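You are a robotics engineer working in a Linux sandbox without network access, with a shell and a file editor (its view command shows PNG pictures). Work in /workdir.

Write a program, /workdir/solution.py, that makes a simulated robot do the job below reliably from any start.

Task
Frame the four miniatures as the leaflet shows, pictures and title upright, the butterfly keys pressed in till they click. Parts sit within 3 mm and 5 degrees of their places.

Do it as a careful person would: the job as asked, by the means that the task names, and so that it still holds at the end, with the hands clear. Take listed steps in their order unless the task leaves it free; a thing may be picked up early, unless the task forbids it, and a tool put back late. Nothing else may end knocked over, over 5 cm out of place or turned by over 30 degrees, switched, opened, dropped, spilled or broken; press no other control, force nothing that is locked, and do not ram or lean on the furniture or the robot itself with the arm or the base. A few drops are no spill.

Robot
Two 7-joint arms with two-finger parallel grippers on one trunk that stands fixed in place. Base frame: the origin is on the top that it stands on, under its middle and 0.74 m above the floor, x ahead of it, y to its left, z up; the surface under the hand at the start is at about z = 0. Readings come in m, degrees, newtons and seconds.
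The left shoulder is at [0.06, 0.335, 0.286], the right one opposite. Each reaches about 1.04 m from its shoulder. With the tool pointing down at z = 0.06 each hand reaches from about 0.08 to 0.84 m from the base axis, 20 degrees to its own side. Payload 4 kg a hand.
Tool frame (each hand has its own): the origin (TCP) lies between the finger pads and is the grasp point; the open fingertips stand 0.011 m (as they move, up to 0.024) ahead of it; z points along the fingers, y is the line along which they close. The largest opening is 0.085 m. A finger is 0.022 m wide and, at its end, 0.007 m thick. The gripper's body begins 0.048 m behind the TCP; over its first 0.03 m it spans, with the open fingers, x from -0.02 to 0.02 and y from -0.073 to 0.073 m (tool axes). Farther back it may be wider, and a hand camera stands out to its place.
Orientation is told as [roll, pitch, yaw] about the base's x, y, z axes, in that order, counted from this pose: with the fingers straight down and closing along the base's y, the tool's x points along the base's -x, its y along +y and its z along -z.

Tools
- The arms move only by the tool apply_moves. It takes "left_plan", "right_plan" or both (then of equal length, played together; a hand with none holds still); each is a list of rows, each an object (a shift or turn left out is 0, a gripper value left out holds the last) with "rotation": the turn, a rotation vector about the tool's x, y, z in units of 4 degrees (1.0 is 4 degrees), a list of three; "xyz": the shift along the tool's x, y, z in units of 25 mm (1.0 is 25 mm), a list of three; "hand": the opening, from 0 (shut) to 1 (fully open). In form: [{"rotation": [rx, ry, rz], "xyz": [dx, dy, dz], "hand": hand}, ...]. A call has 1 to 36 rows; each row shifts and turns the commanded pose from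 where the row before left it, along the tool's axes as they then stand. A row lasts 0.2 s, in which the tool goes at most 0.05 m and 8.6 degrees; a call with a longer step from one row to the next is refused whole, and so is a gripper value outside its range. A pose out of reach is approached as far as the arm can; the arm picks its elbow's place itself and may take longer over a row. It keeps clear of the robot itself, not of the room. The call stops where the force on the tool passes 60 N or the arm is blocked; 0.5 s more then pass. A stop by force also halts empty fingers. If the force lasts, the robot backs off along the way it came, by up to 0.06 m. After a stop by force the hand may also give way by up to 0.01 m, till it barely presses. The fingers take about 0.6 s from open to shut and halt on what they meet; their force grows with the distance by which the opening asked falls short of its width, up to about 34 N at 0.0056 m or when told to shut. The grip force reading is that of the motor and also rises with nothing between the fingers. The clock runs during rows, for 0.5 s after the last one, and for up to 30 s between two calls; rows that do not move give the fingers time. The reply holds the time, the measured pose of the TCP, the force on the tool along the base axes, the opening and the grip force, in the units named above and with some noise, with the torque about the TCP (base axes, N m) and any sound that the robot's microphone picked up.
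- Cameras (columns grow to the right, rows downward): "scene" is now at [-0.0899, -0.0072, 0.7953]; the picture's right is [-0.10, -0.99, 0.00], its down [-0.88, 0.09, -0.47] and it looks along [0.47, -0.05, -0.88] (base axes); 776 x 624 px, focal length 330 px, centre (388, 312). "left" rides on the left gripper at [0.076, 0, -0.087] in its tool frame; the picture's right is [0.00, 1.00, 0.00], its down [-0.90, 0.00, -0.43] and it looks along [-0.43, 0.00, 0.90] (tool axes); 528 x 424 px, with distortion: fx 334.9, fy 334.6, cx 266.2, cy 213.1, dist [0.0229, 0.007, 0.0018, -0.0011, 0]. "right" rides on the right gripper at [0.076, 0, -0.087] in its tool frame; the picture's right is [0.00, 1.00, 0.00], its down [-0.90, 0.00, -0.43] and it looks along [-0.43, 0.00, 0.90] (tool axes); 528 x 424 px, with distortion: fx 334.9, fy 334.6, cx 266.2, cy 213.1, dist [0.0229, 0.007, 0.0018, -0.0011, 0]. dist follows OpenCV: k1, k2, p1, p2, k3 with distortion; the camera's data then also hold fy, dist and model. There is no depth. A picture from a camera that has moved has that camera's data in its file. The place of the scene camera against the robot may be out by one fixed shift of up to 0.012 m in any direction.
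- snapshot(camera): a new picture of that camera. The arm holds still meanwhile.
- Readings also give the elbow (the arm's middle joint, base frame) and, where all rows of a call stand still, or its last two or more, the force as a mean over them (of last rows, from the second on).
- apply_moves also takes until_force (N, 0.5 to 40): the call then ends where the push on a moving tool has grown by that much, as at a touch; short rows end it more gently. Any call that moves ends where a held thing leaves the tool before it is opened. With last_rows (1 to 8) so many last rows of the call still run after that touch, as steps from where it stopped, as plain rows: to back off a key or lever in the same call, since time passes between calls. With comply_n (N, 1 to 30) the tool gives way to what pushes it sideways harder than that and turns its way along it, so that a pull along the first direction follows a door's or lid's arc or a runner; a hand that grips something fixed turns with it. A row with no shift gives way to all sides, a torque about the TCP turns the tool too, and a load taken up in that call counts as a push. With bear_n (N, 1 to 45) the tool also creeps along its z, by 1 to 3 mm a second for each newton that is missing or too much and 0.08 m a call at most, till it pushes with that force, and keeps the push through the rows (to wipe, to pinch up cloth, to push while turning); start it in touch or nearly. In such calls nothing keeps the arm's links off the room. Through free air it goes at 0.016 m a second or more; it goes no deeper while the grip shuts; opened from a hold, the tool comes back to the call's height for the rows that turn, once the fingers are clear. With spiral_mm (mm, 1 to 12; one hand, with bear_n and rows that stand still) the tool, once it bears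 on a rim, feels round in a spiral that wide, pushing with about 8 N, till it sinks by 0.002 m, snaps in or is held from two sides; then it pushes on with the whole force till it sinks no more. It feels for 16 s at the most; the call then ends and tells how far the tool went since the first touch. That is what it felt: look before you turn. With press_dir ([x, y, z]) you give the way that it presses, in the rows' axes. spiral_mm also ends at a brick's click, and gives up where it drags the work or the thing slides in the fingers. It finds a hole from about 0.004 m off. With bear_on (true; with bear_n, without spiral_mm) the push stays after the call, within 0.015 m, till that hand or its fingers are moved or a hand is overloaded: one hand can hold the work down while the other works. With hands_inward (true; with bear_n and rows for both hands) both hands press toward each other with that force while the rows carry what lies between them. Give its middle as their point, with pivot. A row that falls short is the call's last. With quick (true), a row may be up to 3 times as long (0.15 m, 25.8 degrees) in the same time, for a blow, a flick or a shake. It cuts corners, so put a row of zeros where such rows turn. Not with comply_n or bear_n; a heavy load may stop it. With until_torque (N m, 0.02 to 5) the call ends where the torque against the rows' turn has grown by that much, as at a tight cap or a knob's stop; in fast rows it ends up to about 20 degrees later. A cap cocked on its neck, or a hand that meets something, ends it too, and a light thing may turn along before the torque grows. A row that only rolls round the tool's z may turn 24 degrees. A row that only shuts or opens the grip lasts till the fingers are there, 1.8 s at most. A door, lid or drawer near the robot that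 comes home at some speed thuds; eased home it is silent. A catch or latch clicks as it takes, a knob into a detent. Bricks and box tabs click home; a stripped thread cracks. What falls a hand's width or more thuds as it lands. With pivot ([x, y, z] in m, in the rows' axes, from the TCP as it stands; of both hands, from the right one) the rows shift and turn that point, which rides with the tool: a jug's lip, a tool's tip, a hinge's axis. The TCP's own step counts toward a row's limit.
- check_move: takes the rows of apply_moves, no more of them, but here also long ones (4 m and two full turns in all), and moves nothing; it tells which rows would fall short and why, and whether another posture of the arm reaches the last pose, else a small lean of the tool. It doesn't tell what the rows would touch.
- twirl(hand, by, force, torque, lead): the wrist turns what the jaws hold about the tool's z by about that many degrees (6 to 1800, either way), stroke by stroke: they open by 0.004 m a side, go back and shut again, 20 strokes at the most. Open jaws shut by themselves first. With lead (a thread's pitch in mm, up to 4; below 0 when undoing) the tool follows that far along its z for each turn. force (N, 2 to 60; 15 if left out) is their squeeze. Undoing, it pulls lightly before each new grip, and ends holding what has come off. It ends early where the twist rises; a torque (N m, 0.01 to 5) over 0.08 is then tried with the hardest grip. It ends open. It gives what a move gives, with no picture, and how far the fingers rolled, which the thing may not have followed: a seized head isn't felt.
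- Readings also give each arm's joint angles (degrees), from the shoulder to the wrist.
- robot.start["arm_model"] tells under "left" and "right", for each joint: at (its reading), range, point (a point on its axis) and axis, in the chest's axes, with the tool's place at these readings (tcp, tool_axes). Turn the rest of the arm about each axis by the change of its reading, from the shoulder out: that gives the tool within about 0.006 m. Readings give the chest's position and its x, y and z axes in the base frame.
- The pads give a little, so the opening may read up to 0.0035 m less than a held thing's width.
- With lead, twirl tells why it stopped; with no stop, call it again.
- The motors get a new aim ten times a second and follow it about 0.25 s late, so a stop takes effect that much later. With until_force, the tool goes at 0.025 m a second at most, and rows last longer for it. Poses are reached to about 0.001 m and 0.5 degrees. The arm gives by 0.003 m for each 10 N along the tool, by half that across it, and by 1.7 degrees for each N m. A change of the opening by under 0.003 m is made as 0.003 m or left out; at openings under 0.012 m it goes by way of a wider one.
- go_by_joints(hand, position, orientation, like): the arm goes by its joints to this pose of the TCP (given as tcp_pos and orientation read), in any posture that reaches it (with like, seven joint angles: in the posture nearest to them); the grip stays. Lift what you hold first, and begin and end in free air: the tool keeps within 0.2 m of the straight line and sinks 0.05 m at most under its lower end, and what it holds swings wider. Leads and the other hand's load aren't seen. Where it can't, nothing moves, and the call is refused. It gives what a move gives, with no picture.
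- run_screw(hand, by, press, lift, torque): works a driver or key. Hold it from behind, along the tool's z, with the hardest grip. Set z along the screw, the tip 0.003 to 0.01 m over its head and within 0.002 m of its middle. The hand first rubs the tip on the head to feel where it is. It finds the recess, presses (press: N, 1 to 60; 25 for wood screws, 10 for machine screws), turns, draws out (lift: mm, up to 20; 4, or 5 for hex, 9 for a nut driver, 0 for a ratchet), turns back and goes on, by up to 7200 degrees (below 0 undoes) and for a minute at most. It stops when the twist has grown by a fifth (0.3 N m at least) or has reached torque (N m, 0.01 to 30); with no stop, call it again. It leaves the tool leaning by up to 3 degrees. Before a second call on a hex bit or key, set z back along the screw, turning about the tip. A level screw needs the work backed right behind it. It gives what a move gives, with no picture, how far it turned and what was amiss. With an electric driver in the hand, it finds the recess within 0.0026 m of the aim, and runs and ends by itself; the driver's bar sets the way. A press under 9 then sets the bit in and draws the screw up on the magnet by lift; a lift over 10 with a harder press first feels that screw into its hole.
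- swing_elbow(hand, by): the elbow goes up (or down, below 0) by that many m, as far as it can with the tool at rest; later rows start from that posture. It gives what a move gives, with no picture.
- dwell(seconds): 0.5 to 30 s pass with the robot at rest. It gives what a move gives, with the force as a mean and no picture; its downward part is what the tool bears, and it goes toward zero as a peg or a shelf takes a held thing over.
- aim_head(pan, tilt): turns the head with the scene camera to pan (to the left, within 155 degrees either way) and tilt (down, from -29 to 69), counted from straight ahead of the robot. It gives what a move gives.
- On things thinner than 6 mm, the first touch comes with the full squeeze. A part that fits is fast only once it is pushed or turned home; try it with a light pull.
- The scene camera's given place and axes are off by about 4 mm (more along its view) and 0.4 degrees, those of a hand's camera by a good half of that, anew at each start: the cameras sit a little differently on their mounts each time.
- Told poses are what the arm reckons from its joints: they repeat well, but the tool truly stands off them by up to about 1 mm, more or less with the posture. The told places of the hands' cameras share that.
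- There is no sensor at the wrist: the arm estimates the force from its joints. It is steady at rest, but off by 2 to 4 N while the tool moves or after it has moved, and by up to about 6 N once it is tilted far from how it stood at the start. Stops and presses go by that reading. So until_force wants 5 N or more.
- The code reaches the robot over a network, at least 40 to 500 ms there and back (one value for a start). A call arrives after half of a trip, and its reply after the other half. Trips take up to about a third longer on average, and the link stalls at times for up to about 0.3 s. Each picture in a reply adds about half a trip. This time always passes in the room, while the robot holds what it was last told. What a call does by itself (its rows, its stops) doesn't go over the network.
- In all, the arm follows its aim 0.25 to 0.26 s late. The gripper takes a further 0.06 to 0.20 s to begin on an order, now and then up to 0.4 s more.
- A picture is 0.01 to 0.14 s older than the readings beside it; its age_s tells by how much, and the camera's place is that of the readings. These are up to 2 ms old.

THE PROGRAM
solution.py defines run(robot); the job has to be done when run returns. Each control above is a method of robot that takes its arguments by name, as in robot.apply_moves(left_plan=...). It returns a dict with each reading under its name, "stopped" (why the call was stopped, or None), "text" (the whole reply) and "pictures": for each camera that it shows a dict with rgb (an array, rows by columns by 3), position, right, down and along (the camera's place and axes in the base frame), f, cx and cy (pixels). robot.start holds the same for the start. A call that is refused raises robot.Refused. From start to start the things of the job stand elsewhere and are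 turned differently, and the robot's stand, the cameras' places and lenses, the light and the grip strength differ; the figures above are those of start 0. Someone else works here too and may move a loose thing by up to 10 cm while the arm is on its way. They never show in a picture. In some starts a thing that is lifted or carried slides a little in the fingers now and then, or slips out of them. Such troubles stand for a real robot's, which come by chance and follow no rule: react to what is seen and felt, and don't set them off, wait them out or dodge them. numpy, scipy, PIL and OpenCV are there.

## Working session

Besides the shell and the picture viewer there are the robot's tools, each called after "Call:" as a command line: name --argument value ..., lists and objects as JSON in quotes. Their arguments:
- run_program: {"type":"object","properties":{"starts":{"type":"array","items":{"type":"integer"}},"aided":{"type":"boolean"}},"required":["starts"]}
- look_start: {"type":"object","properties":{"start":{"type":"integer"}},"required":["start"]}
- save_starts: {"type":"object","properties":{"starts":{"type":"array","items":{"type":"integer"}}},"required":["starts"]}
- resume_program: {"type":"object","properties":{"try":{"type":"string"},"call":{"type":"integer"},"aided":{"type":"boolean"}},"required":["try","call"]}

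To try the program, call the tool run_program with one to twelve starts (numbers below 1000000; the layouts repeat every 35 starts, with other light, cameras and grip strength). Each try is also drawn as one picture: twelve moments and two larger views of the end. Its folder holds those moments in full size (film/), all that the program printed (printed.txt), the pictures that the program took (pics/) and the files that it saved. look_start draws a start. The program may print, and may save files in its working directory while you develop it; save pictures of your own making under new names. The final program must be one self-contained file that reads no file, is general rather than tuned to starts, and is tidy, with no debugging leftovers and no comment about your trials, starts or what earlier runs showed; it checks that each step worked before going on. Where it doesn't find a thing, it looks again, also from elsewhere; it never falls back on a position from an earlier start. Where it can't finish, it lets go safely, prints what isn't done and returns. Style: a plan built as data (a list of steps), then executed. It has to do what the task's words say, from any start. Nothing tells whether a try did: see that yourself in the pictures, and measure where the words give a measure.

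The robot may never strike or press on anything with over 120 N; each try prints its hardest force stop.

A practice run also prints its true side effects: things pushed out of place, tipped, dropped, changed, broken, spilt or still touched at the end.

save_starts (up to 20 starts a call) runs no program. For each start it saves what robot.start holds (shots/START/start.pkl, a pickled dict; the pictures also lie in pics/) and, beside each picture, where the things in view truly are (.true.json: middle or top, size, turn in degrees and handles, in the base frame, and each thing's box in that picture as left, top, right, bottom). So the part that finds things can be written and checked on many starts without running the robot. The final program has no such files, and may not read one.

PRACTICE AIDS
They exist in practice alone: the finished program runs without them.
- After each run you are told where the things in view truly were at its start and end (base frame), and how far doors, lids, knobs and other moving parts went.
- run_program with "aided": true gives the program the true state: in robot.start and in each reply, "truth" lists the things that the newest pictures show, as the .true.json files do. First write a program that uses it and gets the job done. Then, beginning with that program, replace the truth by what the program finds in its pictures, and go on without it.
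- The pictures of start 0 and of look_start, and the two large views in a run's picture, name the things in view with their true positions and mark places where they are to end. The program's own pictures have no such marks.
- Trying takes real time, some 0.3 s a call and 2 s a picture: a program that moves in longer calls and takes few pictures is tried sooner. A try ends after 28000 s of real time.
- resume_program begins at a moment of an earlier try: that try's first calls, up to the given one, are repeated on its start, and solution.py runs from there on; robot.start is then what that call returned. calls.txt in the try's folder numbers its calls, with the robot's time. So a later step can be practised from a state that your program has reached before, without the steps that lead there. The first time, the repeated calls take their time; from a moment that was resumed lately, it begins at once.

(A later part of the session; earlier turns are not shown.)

View /tmp/a.png

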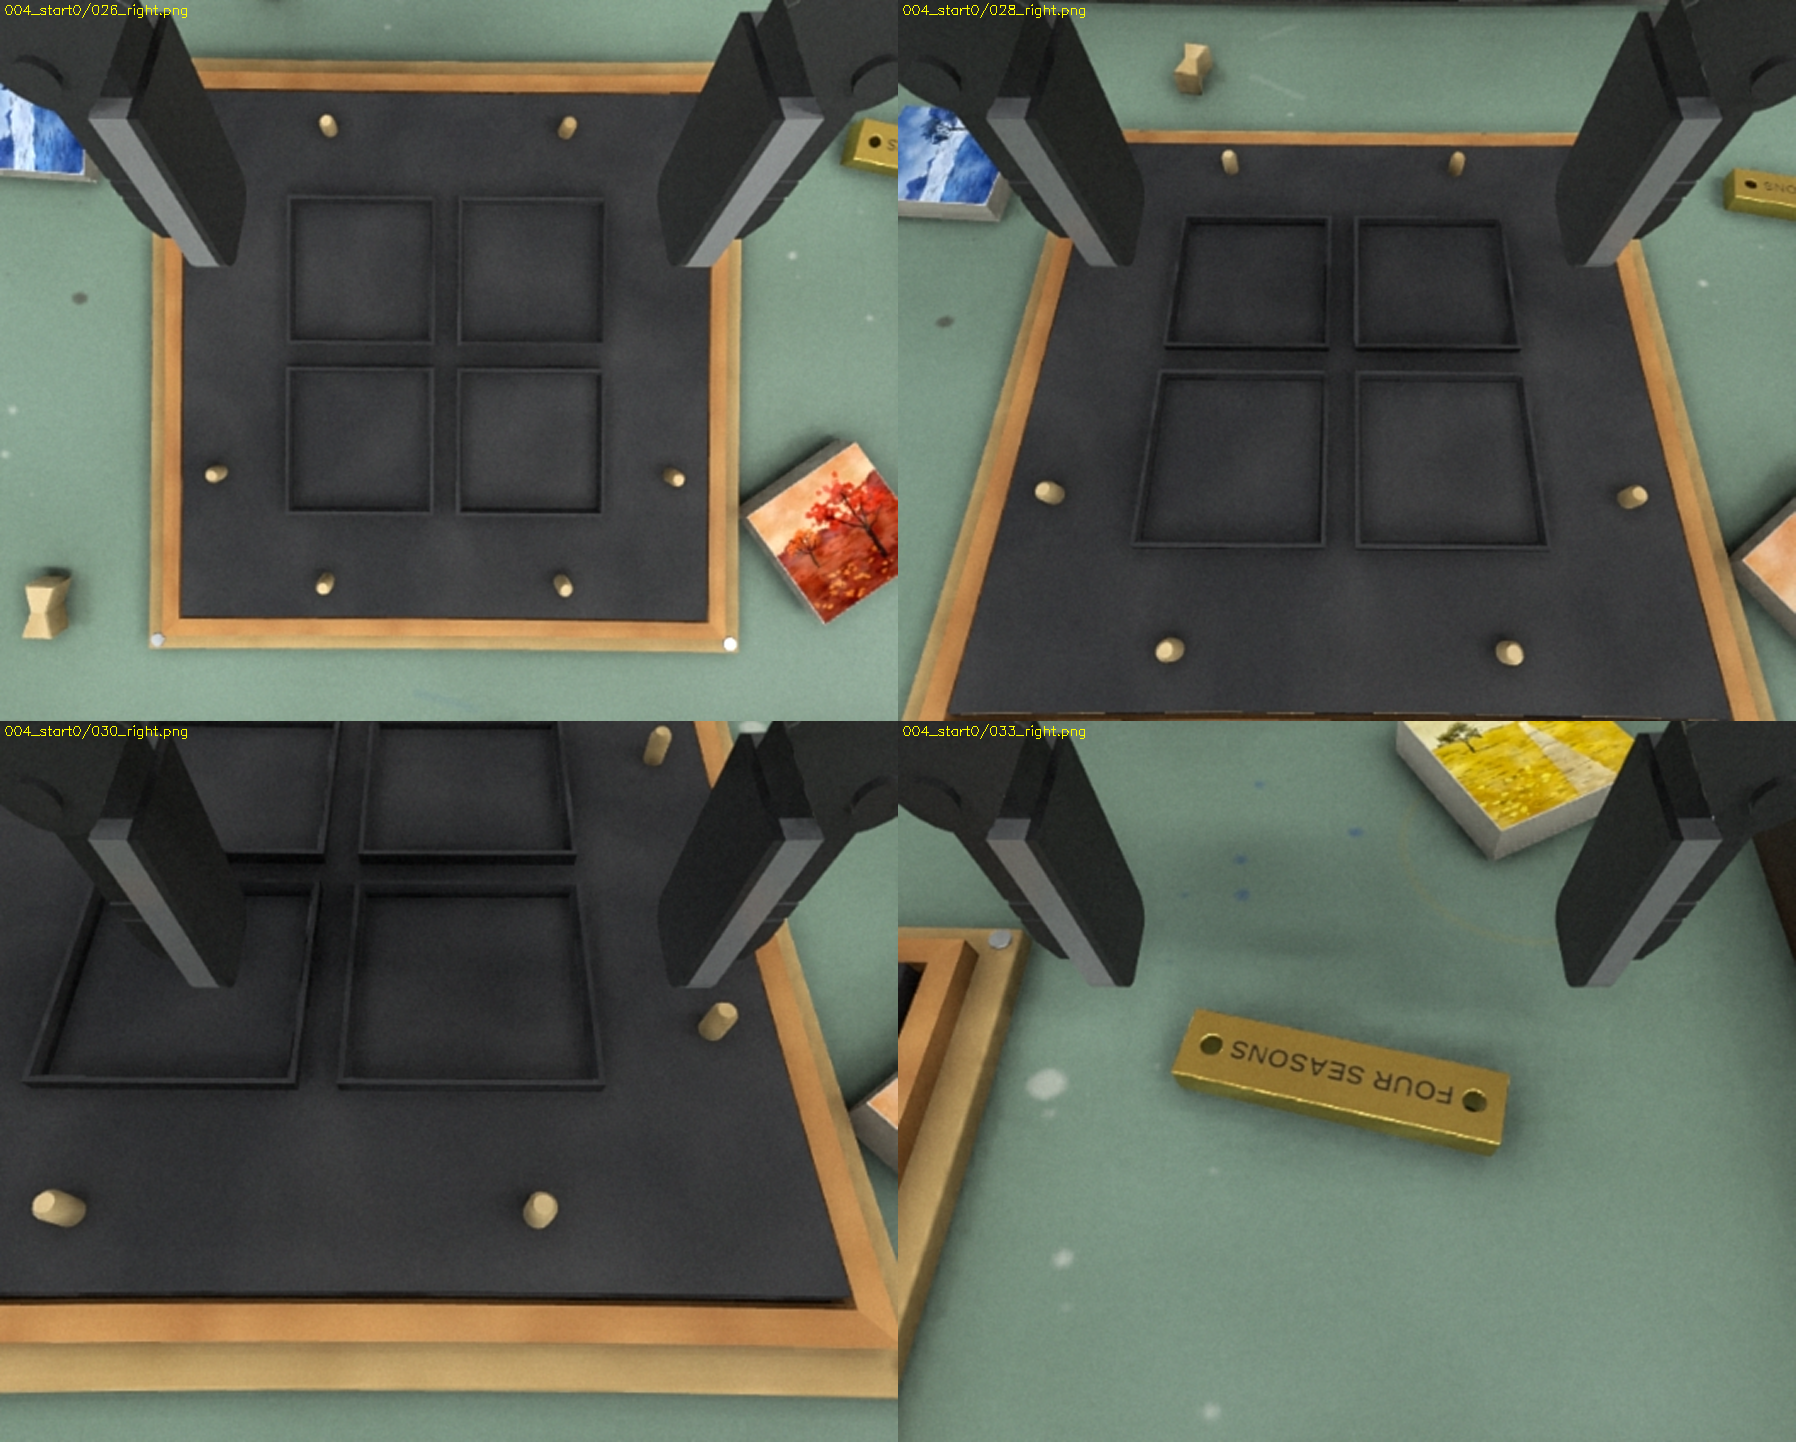

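View /tmp/b.png

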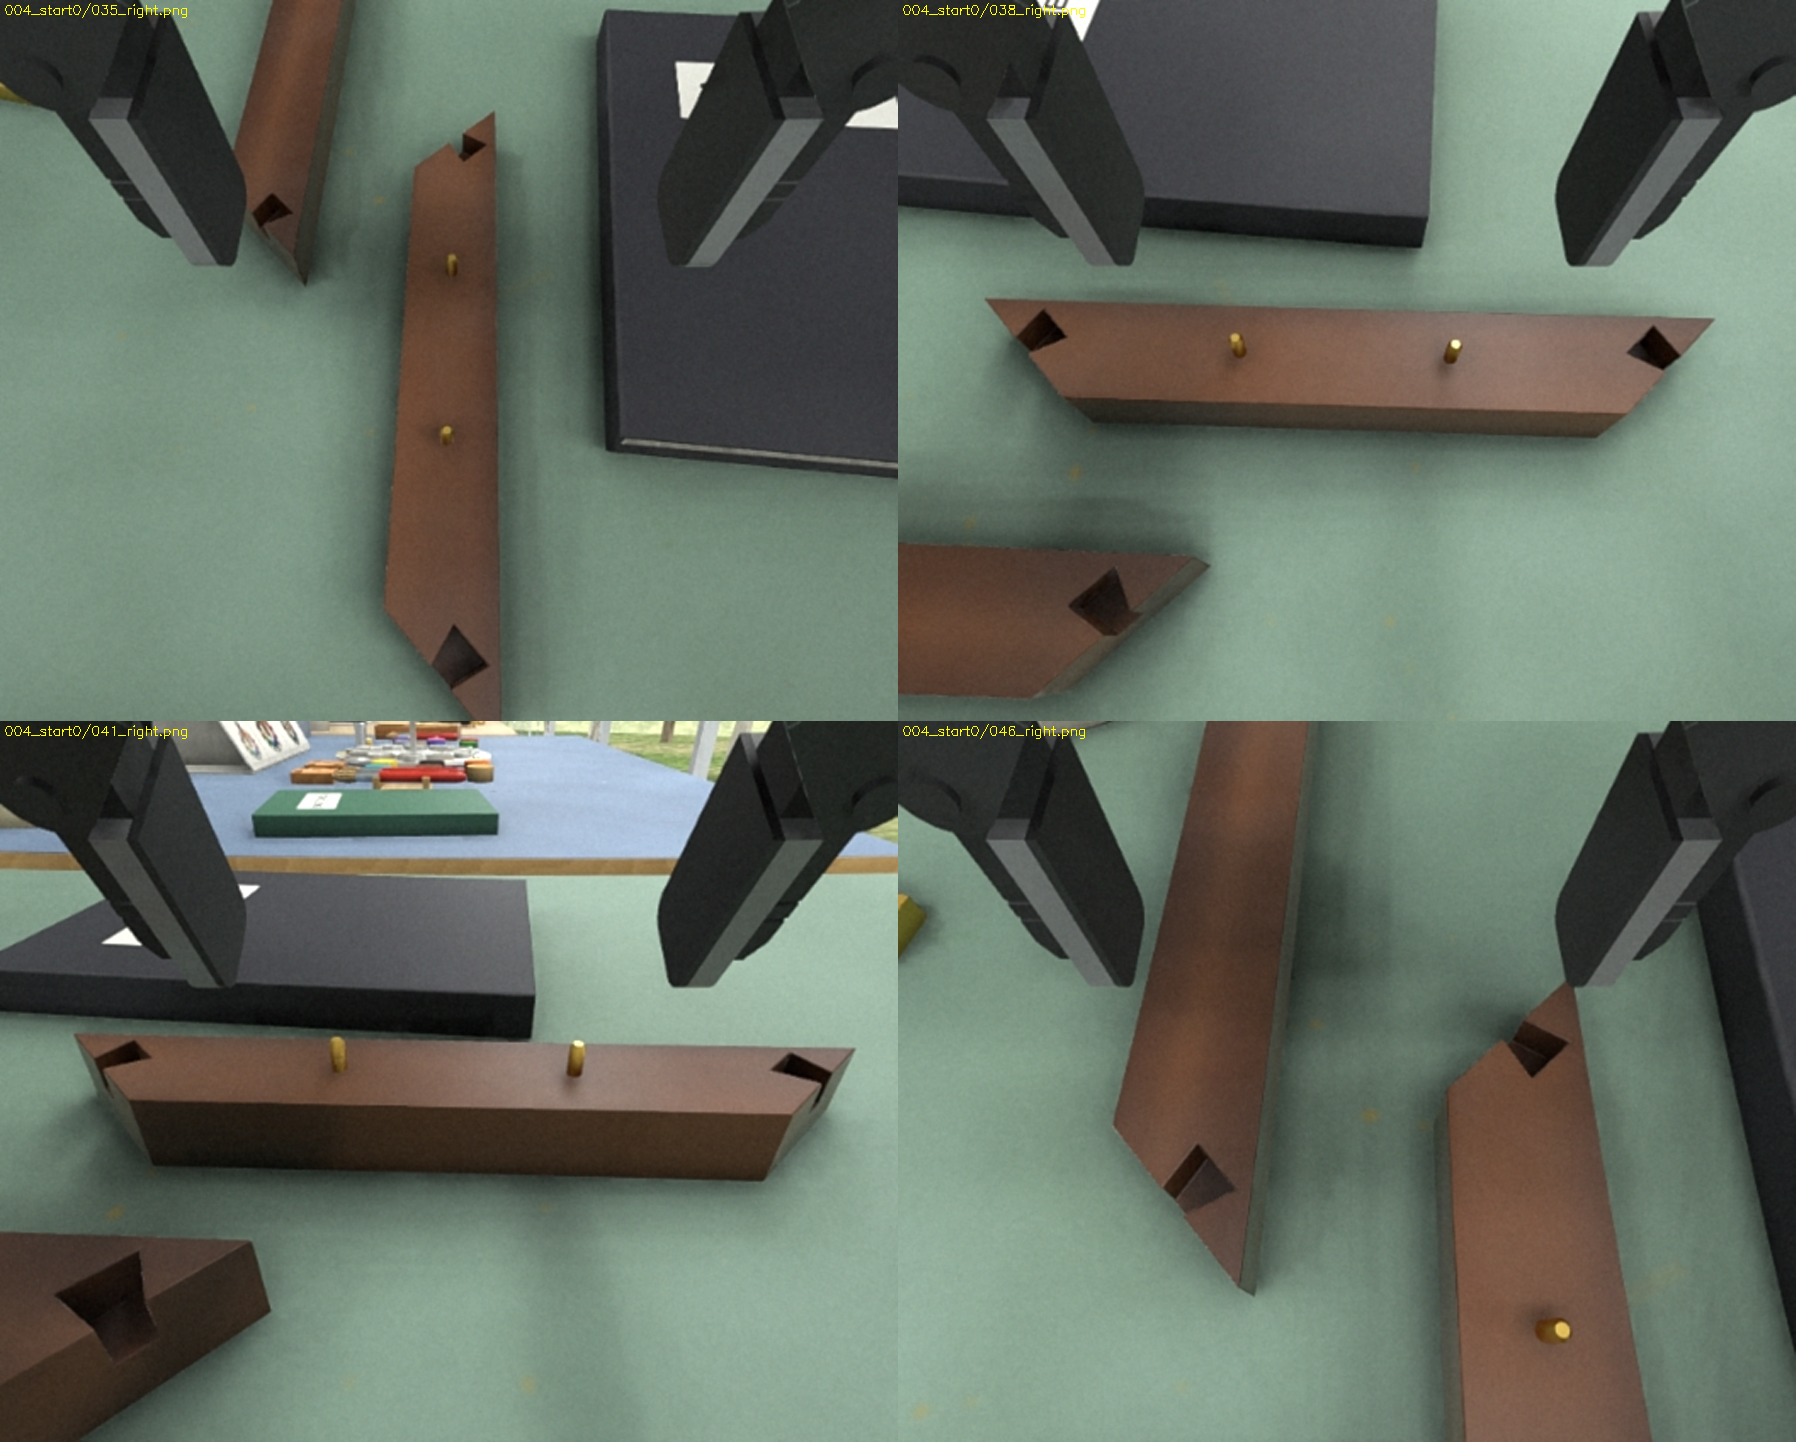

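View /tmp/c.png

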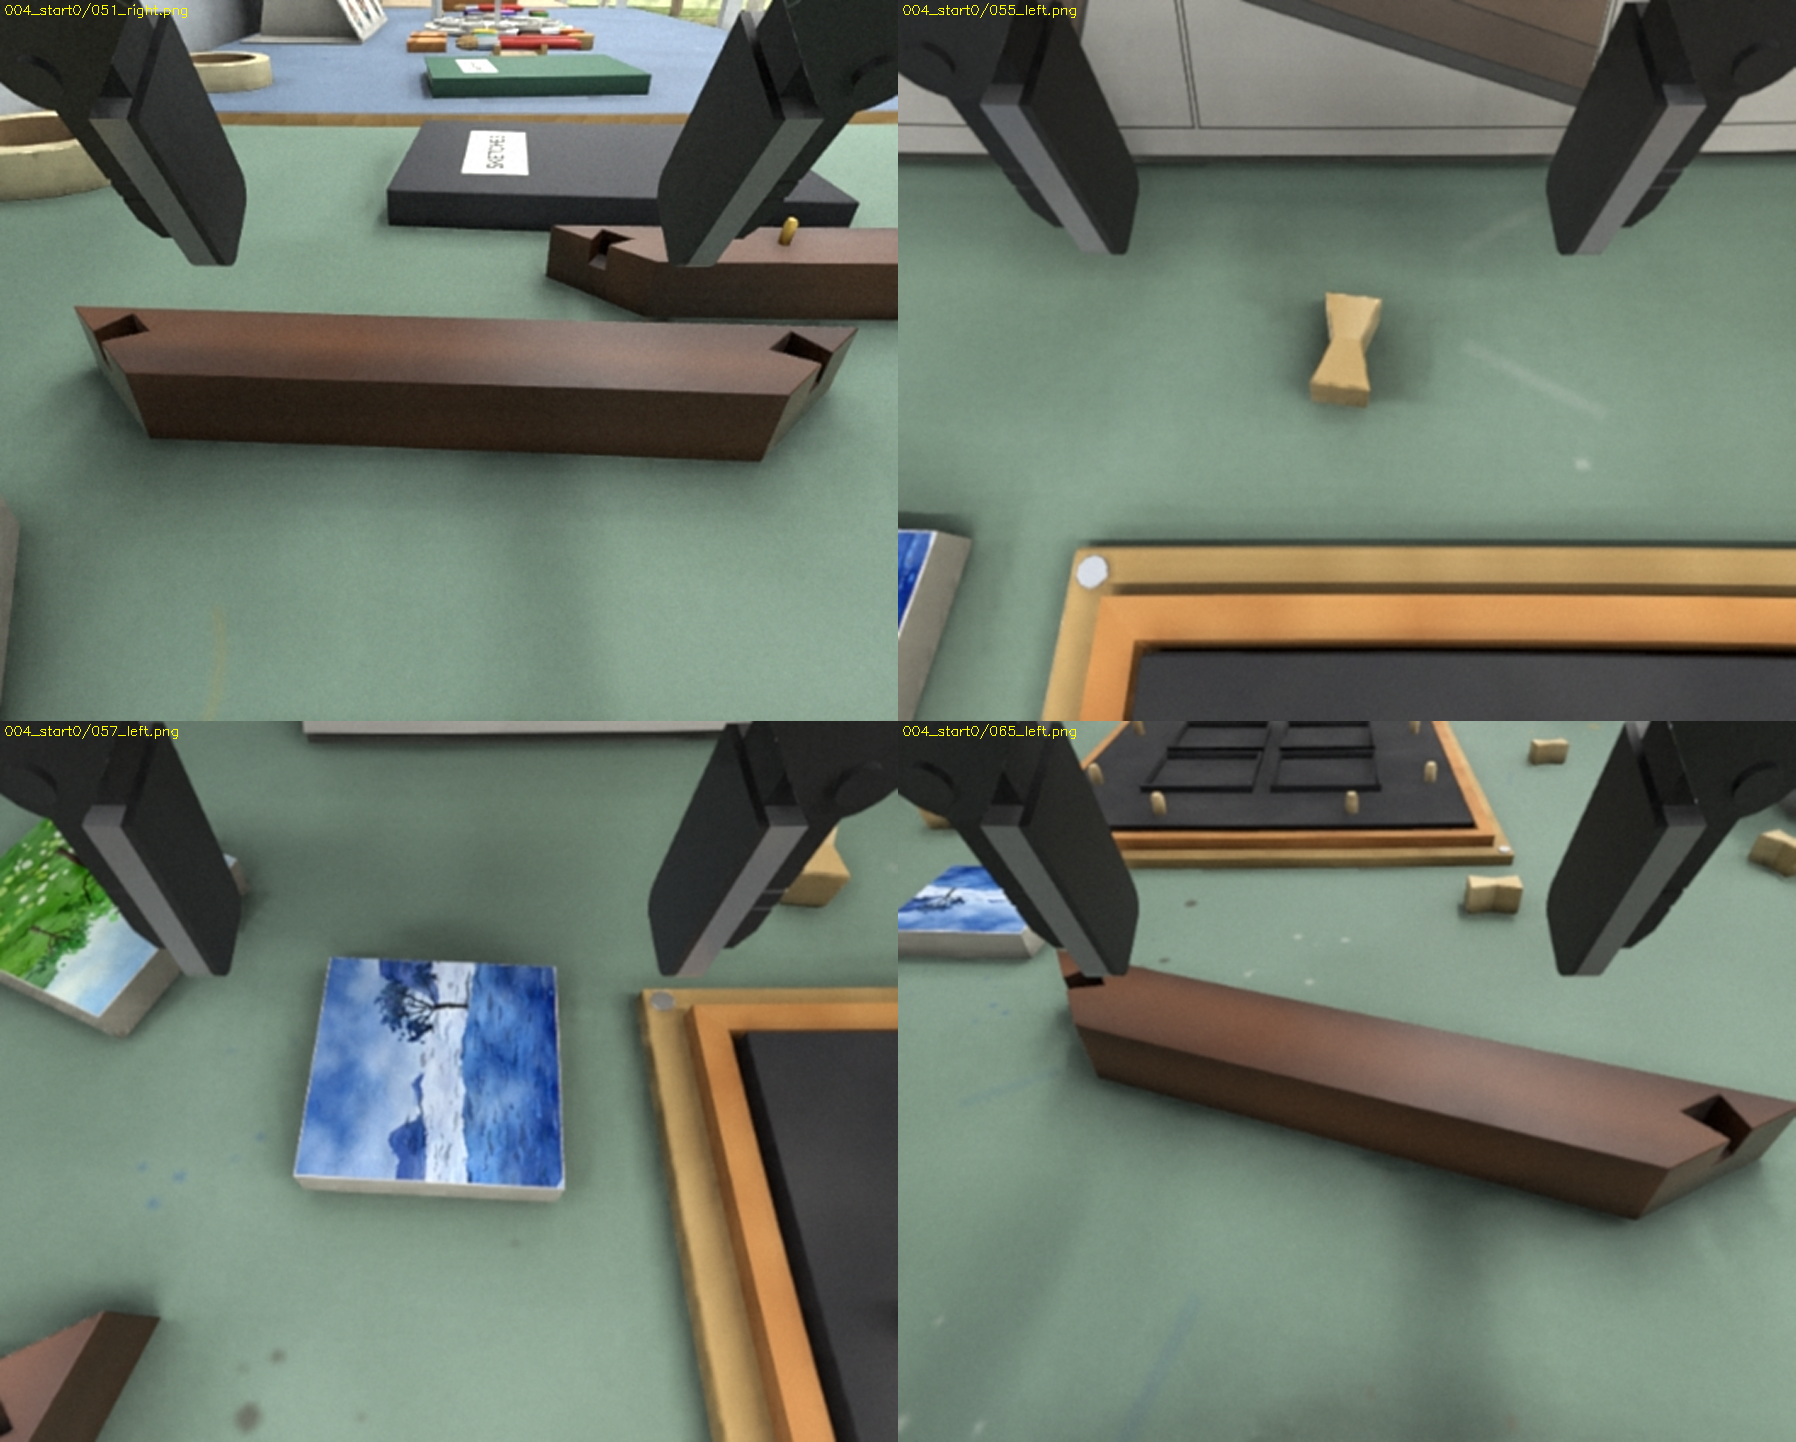

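View /workdir/runs/004_start0/film.png

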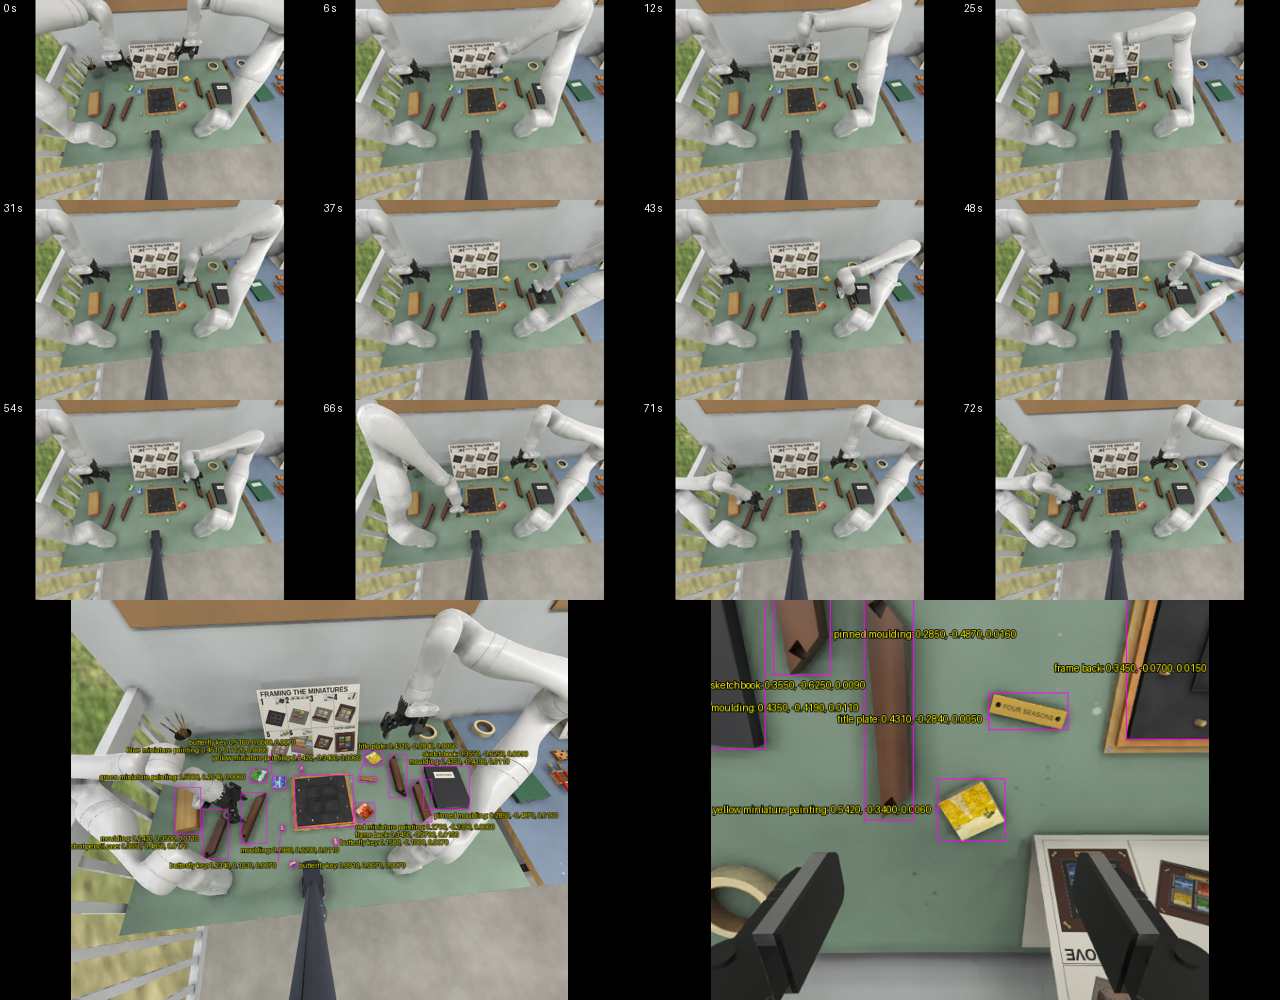

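```bash
cd /workdir; cat > dev/kin0.py <<'EOF'
import numpy as np, math
from scipy.spatial.transform import Rotation as Rot
import cv2
def rv2m(v): return cv2.Rodrigues(np.asarray(v,float))[0]
def m2rv(R): return Rot.from_matrix(R).as_rotvec()
class Kin:
    def __init__(s, start, h):
        m = start['arm_model'][h]; c = np.array(start['chest position']); A = np.array(start['chest axes']).T
        s.q0 = np.radians(m['at']); s.lim = np.radians(m['range'])
        s.pts = np.array(m['point']) @ A.T + c; s.ax = np.array(m['axis']) @ A.T
        s.ax /= np.linalg.norm(s.ax, axis=1)[:, None]
        s.tcp = A @ np.array(m['tcp']) + c; s.R = A @ Rot.from_matrix(np.array(m['tool_axes']).T).as_matrix()
    def fk(s, q):
        R = np.eye(3); t = np.zeros(3); P = []; X = []
        for i in range(7):
            P.append(R @ s.pts[i] + t); X.append(R @ s.ax[i])
            Ri = rv2m(s.ax[i]*(q[i]-s.q0[i]))
            t = t + R @ (s.pts[i] - Ri @ s.pts[i]); R = R @ Ri
        return R @ s.tcp + t, R @ s.R, np.array(P), np.array(X)
EOF
cat > /tmp/t.py <<'EOF'
import sys; sys.path.insert(0,'/workdir/dev')
from kin0 import *; from lib0 import *
import pickle, json
np.set_printoptions(precision=4,suppress=True)
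st=pickle.load(open('/workdir/shots/0/start.pkl','rb'))
for h in ('left','right'):
    k=Kin(st,h)
    p,R,P,X=k.fk(np.zeros(7)); print(h,p,R,P,X,sep='\n')
k=Kin(st,'right')
print(k.fk(np.radians([-58.4, 72.4, -93.1, 114.0, 72.9, 86.0, 34.2]))[:2], [0.435,-0.4182,0.0918])
for s in range(20):
    d=json.load(open(f'/workdir/shots/{s}/pics/000_scene.true.json'))
    o=[]
    for t in d['things'][:13]:
        c=np.array(t['centre'][:2]); dl=np.linalg.norm(c-[.06,.335]); dr=np.linalg.norm(c-[.06,-.335])
        if min(dl,dr)<0.25 or np.linalg.norm(c)<0.16: o.append('%s L%.2f R%.2f M%.2f'%(t['name'][:9],dl,dr,np.linalg.norm(c)))
    st=pickle.load(open(f'/workdir/shots/{s}/start.pkl','rb'))
    print(s,st['pictures']['scene']['position'],st['pictures']['scene']['f'],st['pictures']['left']['f'],st['pictures']['left']['rgb'].shape[:2],st['pictures']['scene'].get('dist'),o)
EOF
python3 /tmp/t.py
```

```text
left
[0.0599 0.3286 1.3306]
[[-1.     -0.0006 -0.    ]
 [ 0.0006 -1.      0.    ]
 [-0.      0.      1.    ]]
[[0.0599 0.33   0.1576]
 [0.0599 0.3354 0.2859]
 [0.0599 0.3418 0.4963]
 [0.0599 0.3353 0.7067]
 [0.0599 0.3289 0.9151]
 [0.0599 0.3288 1.0211]
 [0.0599 0.3286 1.1886]]
[[ 0.      0.     -1.    ]
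 [ 0.0004  1.      0.    ]
 [ 0.     -0.      1.    ]
 [ 0.0005  1.      0.0001]
 [ 0.     -0.0001  1.    ]
 [ 0.0006  1.      0.0001]
 [-0.      0.      1.    ]]
right
[ 0.0598 -0.3286  1.3305]
[[-1.     -0.0005  0.0001]
 [ 0.0005 -1.      0.    ]
 [ 0.0001  0.      1.    ]]
[[ 0.0597 -0.33    0.1576]
 [ 0.0597 -0.3354  0.2859]
 [ 0.0596 -0.3418  0.4963]
 [ 0.0597 -0.3354  0.7067]
 [ 0.0597 -0.329   0.9152]
 [ 0.0597 -0.3288  1.021 ]
 [ 0.0597 -0.3286  1.1884]]
[[ 0.      0.      1.    ]
 [ 0.0004  1.      0.    ]
 [-0.0001  0.     -1.    ]
 [ 0.0005  1.     -0.    ]
 [ 0.     -0.0001 -1.    ]
 [ 0.0005  1.     -0.0001]
 [-0.0001 -0.     -1.    ]]
(array([ 0.4348, -0.4192,  0.0919]), array([[ 0.0069,  1.    , -0.    ],
       [ 0.9999, -0.0069, -0.0076],
       [-0.0076,  0.    , -1.    ]])) [0.435, -0.4182, 0.0918]
0 [-0.0899 -0.0072  0.7953] 329.5 334.9 (424, 528) None ['red minia L0.61 R0.23 M0.36', 'moulding L0.18 R0.71 M0.43', 'butterfly L0.27 R0.40 M0.11']
1 [-0.0925 -0.0052  0.793 ] 324.8 334.9 (424, 528) None ['yellow mi L0.66 R0.23 M0.40', 'butterfly L0.30 R0.37 M0.10']
2 [-0.0881 -0.0103  0.7973] 399.2 334.9 (424, 528) None ['yellow mi L0.65 R0.19 M0.37', 'moulding L0.22 R0.70 M0.43', 'butterfly L0.18 R0.49 M0.17', 'butterfly L0.24 R0.47 M0.21']
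3 [-0.0955  0.022   0.7933] 306.6 334.9 (424, 528) None ['pinned mo L0.64 R0.19 M0.37', 'moulding L0.19 R0.81 M0.50', 'butterfly L0.13 R0.55 M0.24', 'butterfly L0.21 R0.47 M0.16']
4 [-0.0982 -0.0127  0.7893] 313.6 334.9 (424, 528) None ['moulding L0.25 R0.60 M0.36', 'title pla L0.58 R0.15 M0.29']
5 [-0.0988 -0.0091  0.7885] 385.8 334.9 (424, 528) None ['green min L0.21 R0.46 M0.13', 'yellow mi L0.68 R0.19 M0.40', 'moulding L0.76 R0.23 M0.48', 'butterfly L0.24 R0.71 M0.45', 'butterfly L0.17 R0.52 M0.23']
6 [-0.0992 -0.0115  0.7885] 326.9 334.9 (424, 528) None ['yellow mi L0.66 R0.15 M0.37', 'pinned mo L0.84 R0.25 M0.54', 'moulding L0.24 R0.54 M0.29', 'butterfly L0.39 R0.31 M0.15', 'butterfly L0.16 R0.51 M0.20']
7 [-0.0877 -0.0035  0.797 ] 387.5 334.9 (424, 528) None ['red minia L0.59 R0.18 M0.32', 'blue mini L0.24 R0.45 M0.17', 'moulding L0.21 R0.58 M0.32', 'moulding L0.76 R0.21 M0.48', 'butterfly L0.34 R0.34 M0.12']
8 [-0.0923 -0.0056  0.7931] 308.7 334.9 (424, 528) None ['yellow mi L0.74 R0.24 M0.47', 'blue mini L0.25 R0.47 M0.21', 'moulding L0.57 R0.17 M0.29', 'butterfly L0.31 R0.38 M0.16']
9 [-0.0928 -0.0176  0.7945] 364.1 334.9 (424, 528) None ['red minia L0.63 R0.23 M0.38', 'moulding L0.19 R0.49 M0.20', 'moulding L0.73 R0.21 M0.46', 'butterfly L0.12 R0.59 M0.29']
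10 [-0.0884 -0.012   0.7972] 390.0 334.9 (424, 528) None ['yellow mi L0.62 R0.21 M0.36', 'pinned mo L0.81 R0.22 M0.52', 'moulding L0.23 R0.53 M0.28', 'butterfly L0.23 R0.74 M0.47', 'butterfly L0.13 R0.59 M0.30']
11 [-0.1069 -0.0383  0.7913] 351.8 334.9 (424, 528) None ['moulding L0.80 R0.19 M0.50', 'moulding L0.20 R0.49 M0.20']
12 [-0.0922  0.0146  0.7943] 389.7 334.9 (424, 528) None ['green min L0.10 R0.57 M0.24', 'pinned mo L0.63 R0.19 M0.36', 'butterfly L0.23 R0.83 M0.53', 'butterfly L0.18 R0.64 M0.37']
13 [-0.1018 -0.0362  0.7937] 375.4 334.9 (424, 528) None ['yellow mi L0.79 R0.20 M0.50', 'moulding L0.87 R0.23 M0.55', 'butterfly L0.50 R0.20 M0.22', 'butterfly L0.35 R0.33 M0.14']
14 [-0.0791 -0.0097  0.8067] 323.6 334.9 (424, 528) None ['red minia L0.69 R0.23 M0.42', 'moulding L0.76 R0.24 M0.49', 'moulding L0.19 R0.71 M0.43', 'butterfly L0.59 R0.23 M0.34', 'butterfly L0.22 R0.54 M0.29']
15 [-0.0923  0.0207  0.7956] 401.8 334.9 (424, 528) None ['butterfly L0.13 R0.68 M0.38', 'butterfly L0.21 R0.50 M0.22']
16 [-0.0943  0.0359  0.7994] 355.2 334.9 (424, 528) None ['green min L0.19 R0.75 M0.46', 'moulding L0.16 R0.83 M0.50', 'butterfly L0.17 R0.52 M0.22', 'butterfly L0.23 R0.46 M0.19']
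17 [-0.0883 -0.0022  0.7964] 325.8 334.9 (424, 528) None ['green min L0.34 R0.34 M0.13', 'yellow mi L0.66 R0.24 M0.41', 'blue mini L0.24 R0.75 M0.48', 'butterfly L0.17 R0.52 M0.21']
18 [-0.0993 -0.0027  0.7877] 361.4 334.9 (424, 528) None ['pinned mo L0.79 R0.18 M0.49', 'moulding L0.24 R0.76 M0.49', 'title pla L0.50 R0.22 M0.24']
19 [-0.0994 -0.0035  0.7876] 331.4 334.9 (424, 528) None ['yellow mi L0.62 R0.15 M0.34', 'moulding L0.23 R0.62 M0.37', 'butterfly L0.21 R0.55 M0.28', 'butterfly L0.12 R0.56 M0.25']
```

```bash
cd /workdir; cat > dev/lib1.py <<'EOF'
import numpy as np, math, pickle
from scipy.spatial.transform import Rotation as Rot
np.set_printoptions(precision=2, suppress=True, linewidth=200)
R0 = np.diag([-1.0, 1.0, -1.0])
def rot(roll=0, pitch=0, yaw=0):
    return Rot.from_euler('xyz', [roll, pitch, yaw], degrees=True).as_matrix() @ R0
def rpy(R): return Rot.from_matrix(R @ R0).as_euler('xyz', degrees=True)
def Rz(a): c,s=math.cos(a),math.sin(a); return np.array([[c,-s,0],[s,c,0],[0,0,1]])
def Ry(a): c,s=math.cos(a),math.sin(a); return np.array([[c,0,s],[0,1,0],[-s,0,c]])
SG={'left':np.array([-1,1,1,1,1,1,1]),'right':np.array([1,1,-1,1,-1,1,-1])}
def ik(h,p,R,sw):
    S=np.array([0.06,0.33 if h=='left' else -0.33,0.2859]); W=p-0.3095*R[:,2]; a,b=0.4208,0.3144
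    d=np.linalg.norm(W-S); n=(W-S)/d
    x=(a*a-b*b+d*d)/(2*d); r=math.sqrt(max(a*a-x*x,0))
    up=np.array([0,0,1.])-n*n[2]; up/=np.linalg.norm(up); side=np.cross(up,n)*(1 if h=='left' else -1)
    E=S+n*x+r*(up*math.cos(math.radians(sw))+side*math.sin(math.radians(sw)))
    u=(E-S)/a; a1=math.atan2(u[1],u[0]); a2=math.acos(u[2]); M=Rz(a1)@Ry(a2)
    f=M.T@(W-E)/np.linalg.norm(W-E); a3=math.atan2(f[1],f[0]); a4=math.acos(f[2]); M=M@Rz(a3)@Ry(a4)
    N=M.T@R@np.diag([-1,-1,1.])
    return np.degrees([a1,a2,a3,a4,math.atan2(N[1,2],N[0,2]),math.acos(N[2,2]),math.atan2(N[2,1],-N[2,0])])*SG[h]
class Rig:
    def __init__(s, robot):
        s.robot = robot; s.last = robot.start; s.cmd={h:s.pose(h) for h in SG}; s.log=[]
    def pose(s, h):
        return np.array(s.last[h+'_tcp_pos']), rot(*s.last[h+'_orientation'])
    def rep(s,h,tag):
        q, Q = s.pose(h); p,R=s.cmd[h]
        print(h[0], tag, np.round(p*1000).astype(int), 'e', np.round((q-p)*1000, 1), np.round(np.degrees(Rot.from_matrix(Q@R.T).as_rotvec()), 1), s.last['stopped'] or '', 'F', s.last[h+'_wrist_force'], 'w', s.last[h+'_grip_width'], 't', s.last['time_s'], np.round(s.last[h+'_joint angles']).astype(int))
    def go(s, h, p, R=None, hand=None, step=0.045, turn=8.0, extra=0, **kw):
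        p0, Ra = s.cmd[h]; p=np.array(p,float); R=Ra if R is None else R
        rv = Rot.from_matrix(Ra.T @ R).as_rotvec()
        n = max(1, math.ceil(np.linalg.norm(p-p0)/step), math.ceil(np.degrees(np.linalg.norm(rv))/turn))
        rows = []
        for i in range(n):
            Ri = Ra @ Rot.from_rotvec(rv*i/n).as_matrix()
            r = {'xyz': (Ri.T @ (p-p0)/n/0.025).tolist(), 'rotation': (np.degrees(rv)/n/4).tolist()}
            if hand is not None: r['hand'] = hand
            rows.append(r)
        rows+=[{'xyz':[0,0,0]}]*extra
        s.last = s.robot.apply_moves(**{h+'_plan': rows}, **kw)
        s.cmd[h]=(p,R); s.rep(h,'go')
        if s.last['stopped']: s.cmd[h]=s.pose(h)
        return s.last
    def jump(s,h,p,R,sw=20):
        p=np.array(p,float); like=ik(h,p,R,sw)
        s.last=s.robot.go_by_joints(hand=h,position=p.tolist(),orientation=rpy(R).tolist(),like=like.tolist())
        s.cmd[h]=(p,R); s.rep(h,'jump'); print('    like',np.round(like).astype(int))
    def snap(s,h,tag=''):
        r=s.robot.snapshot(camera=h); s.log.append((h,tag,r['pictures'][h],{k:v for k,v in s.last.items() if k not in('pictures','truth')},r.get('truth')))
    def dump(s): pickle.dump(s.log,open('log.pkl','wb'))
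    def cam_pose(s, target, dist, pitch, yaw=0):
        R = rot(0, pitch, yaw)
        c = np.array(target) - dist*(R @ np.array([-0.4268, 0, 0.9043]))
        return c - R @ np.array([0.076, 0, -0.087]), R
EOF
cat dev/lib1.py > solution.py; cat >> solution.py <<'EOF'
def run(robot):
    g = Rig(robot); h='right'
    g.jump('left',[0.33,0.42,0.3],rot(0,0,-30))
    print(g.last['text'])
    g.jump(h,[0.45,-0.3,0.15],rot(0,0,0))
    p=np.array([0.45,-0.3,0.15])
    g.go(h,p); g.go(h,p,extra=5)
    for i in range(4):
        p=p+[0.0003,0,0]; g.go(h,p)
    for i in range(3):
        p=p-[0.0005,0,0]; g.go(h,p)
    for i in range(3):
        g.go(h,p,rot(0,0,0.3*(i+1)))
    for i in range(4):
        q,Q=g.pose(h); c,C=g.cmd[h]; g.go(h,c+(p-q),rot()@Q.T@C)
    print('cartesian')
    g.go(h,[0.35,-0.07,0.1],rot(0,0,-90)); g.go(h,[0.35,-0.07,0.07]); g.go(h,[0.35,-0.07,0.1]);
    g.go(h,[0.32,-0.4,0.1],rot(0,0,-170)); g.go(h,[0.32,-0.4,0.06]); g.go(h,[0.32,-0.4,0.1])
    g.go(h,[0.25,0.0,0.1],rot(0,0,-20)); g.go(h,[0.55,-0.4,0.1],rot(0,0,-90)); g.go(h,[0.35,-0.07,0.1],rot(0,0,-90))
    print('fingers')
    p=[0.45,-0.18,0.1]
    p=[0.52,-0.15,0.1]
    g.jump(h,p,rot())
    for w in (1,0.8,0.66,0.5,0.38,0.28,0.2,0.14,0):
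        g.go(h,[0.52,-0.15,0.035],hand=w,extra=4); g.snap(h,'finger')
        r=g.go(h,[0.52,-0.15,0.0],step=0.002,until_force=6)
        if w==1: print(r['text'])
        g.go(h,g.pose(h)[0]+[0,0,0.0],extra=2)
    g.go(h,p,hand=1.0,extra=3)
    for h,yaws in (('right',(0,-90,-170,100)),('left',(0,-90,-170,100))):
        for yaw in yaws:
            for pitch,dist in ((10,0.28),(0,0.19)):
                try: g.jump(h,*g.cam_pose([0.345,-0.07,0.015],dist,pitch,yaw)); g.snap(h,'frame')
                except robot.Refused as e: print('refused',e)
            g.go(h,g.cmd[h][0]+[0,0,0.08])
        g.jump(h,[0.33,-0.45 if h=='right' else 0.42,0.3],rot(0,0,-30))
    g.dump()
EOF
```

```text
(no output)
```

Call:
run_program --starts '[0]'

```text
start 0: the program ran to its end; ended at 234 s after 107 calls; force stops 0; side effects: none; picture: runs/005_start0/film.png
truly, at the start (base frame, m): green miniature painting middle [0.5, 0.204, 0.006], turned 154.0 degrees; yellow miniature painting middle [0.542, -0.34, 0.006], turned -61.0 degrees; red miniature painting middle [0.27, -0.239, 0.006], turned -54.0 degrees; blue miniature painting middle [0.451, 0.112, 0.006], turned -3.0 degrees; pinned moulding middle [0.285, -0.487, 0.016], turned -1.0 degrees; moulding middle [0.298, 0.22, 0.011], turned -19.0 degrees; moulding middle [0.435, -0.419, 0.011], turned -3.0 degrees; moulding middle [0.243, 0.35, 0.011], turned 165.0 degrees; title plate middle [0.431, -0.284, 0.005], turned 77.0 degrees; butterfly key middle [0.158, -0.1, 0.007], turned 141.0 degrees; butterfly key middle [0.516, 0.008, 0.007], turned -53.0 degrees; butterfly key middle [0.091, 0.067, 0.007], turned 67.0 degrees; butterfly key middle [0.234, 0.103, 0.007], turned 133.0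 degrees; leaflet middle [0.672, -0.054, 0.133], turned -90.0 degrees; frame back middle [0.345, -0.07, 0.015], turned -90.0 degrees; shut pencil case middle [0.365, 0.485, 0.017], turned -82.0 degrees
truly, at the end (base frame, m): green miniature painting middle [0.5, 0.204, 0.006], turned 154.0 degrees; yellow miniature painting middle [0.542, -0.34, 0.006], turned -61.0 degrees; red miniature painting middle [0.27, -0.239, 0.006], turned -54.0 degrees; blue miniature painting middle [0.451, 0.112, 0.006], turned -3.0 degrees; pinned moulding middle [0.285, -0.487, 0.016], turned -1.0 degrees; moulding middle [0.298, 0.22, 0.011], turned -19.0 degrees; moulding middle [0.435, -0.419, 0.011], turned -3.0 degrees; moulding middle [0.243, 0.35, 0.011], turned 165.0 degrees; title plate middle [0.431, -0.284, 0.005], turned 77.0 degrees; butterfly key middle [0.158, -0.1, 0.007], turned 141.0 degrees; butterfly key middle [0.516, 0.008, 0.007], turned -53.0 degrees; butterfly key middle [0.091, 0.067, 0.007], turned 67.0 degrees; butterfly key middle [0.234, 0.103, 0.007], turned 133.0 degrees; shut pencil case middle [0.365, 0.485, 0.017], turned -82.0 degrees; sketchbook middle [0.355, -0.625, 0.009], turned -95.0 degrees; brush tin middle [0.688, 0.517, 0.101], turned -90.0 degrees
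 27   66 -151]
r jump [346 -75 100] e [ 0.  -0.5 -0.7] [-0.2 -0.  -0.2]  F [-2.1, 0.5, 2.3] w 0.0851 t 154.9 [  15   33  -38  114   31   42 -152]
    like [  15   32  -38  116   29   42 -151]
r go [346 -75 180] e [ 0.3 -0.6  0.1] [ 0.1 -0.2 -0.1]  F [-2.5, 0.9, -1.9] w 0.0851 t 156.6 [   8   26  -45  108   22   55 -144]
r jump [ 330 -450  300] e [-0.1  0.  -0.1] [ 0.   0.  -0.1]  F [1.5, 2.0, 0.1] w 0.0851 t 172.0 [-98  24 -98 107  24  78 144]
    like [-109   14  -99  108   14   74  155]
l jump [331 -70 186] e [-0.4  0.1 -0.1] [ 0.2 -0.1  0.3]  F [0.8, 1.3, -2.0] w 0.0851 t 185.9 [ 32  38 -32  82  12  70 115]
    like [ 32  37 -32  83  11  70 116]
l jump [340 -70 100] e [ 0.1  0.2 -0.3] [0.  0.2 0. ]  F [-1.3, -0.4, -1.0] w 0.0851 t 188.2 [ 35  42 -31  94  26  52 103]
    like [ 36  41 -31  95  25  51 104]
l go [340 -70 180] e [-0.  -0.2  0.5] [-0.1  0.1  0. ]  F [0.3, -0.5, -1.7] w 0.0851 t 189.8 [ 33  36 -35  88  22  63 107]
l jump [345 -56 186] e [-0.2  0.2 -0. ] [ 0.   0.2 -0.2]  F [-0.6, -1.9, -1.1] w 0.0851 t 204.2 [  41   38  -28   80   22   75 -162]
    like [  39   38  -31   81   23   76 -164]
l jump [345 -65 100] e [ 0.6 -0.3 -0.3] [ 0.3  0.2 -0.2]  F [-1.0, 0.4, -0.5] w 0.0851 t 206.8 [  37   41  -27   94   22   51 -163]
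    like [  35   41  -31   95   25   51 -166]
l go [345 -65 180] e [-0.1 -0.1  0.7] [-0.2 -0.2 -0.2]  F [-0.2, 1.0, -2.2] w 0.0851 t 208.6 [  38   33  -26   89   16   61 -158]
l jump [359 -68 186] e [-0.2 -0.1 -0.1] [-0.   0.1 -0.2]  F [-0.6, -0.2, -2.7] w 0.0851 t 212.9 [ 38  34 -33  91  31  61 -91]
    like [ 36  33 -35  92  32  62 -93]
l jump [350 -69 100] e [-0.4 -0.1 -0.3] [-0.1  0.3 -0.1]  F [0.0, -0.5, 0.5] w 0.0851 t 214.7 [ 35  42 -31  93  26  52 -85]
    like [ 35  41 -30  94  25  52 -85]
l go [350 -69 180] e [0.4 0.2 0.3] [-0.1  0.1 -0.1]  F [-1.3, -0.6, -0.8] w 0.0851 t 216.2 [ 33  36 -33  87  21  63 -81]
l jump [347 -84 186] e [ 0.5 -0.1  0.3] [0.2 0.1 0.1]  F [-1.4, 0.9, -2.2] w 0.0851 t 221.8 [ 28  32 -37  94  20  51  10]
    like [ 28  31 -37  96  19  51   9]
l jump [346 -75 100] e [-0.5  0.1 -0. ] [-0.   0.2  0.1]  F [-0.2, 0.5, -1.4] w 0.0851 t 223.6 [ 36  42 -30  92  25  52   5]
    like [ 36  41 -30  93  25  52   4]
l go [346 -75 180] e [-0.2  0.5  0.4] [-0.1  0.1  0.1]  F [-2.0, 0.7, -2.7] w 0.0851 t 225.3 [ 35  36 -33  87  21  63   8]
l jump [330 420 300] e [ 0.2 -0.4  0.1] [0.  0.1 0. ]  F [0.0, -0.6, 0.0] w 0.0851 t 233.9 [-105   10  -95  108   10   73 -143]
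    like [-109   14 -106  110   14   74 -151]
```

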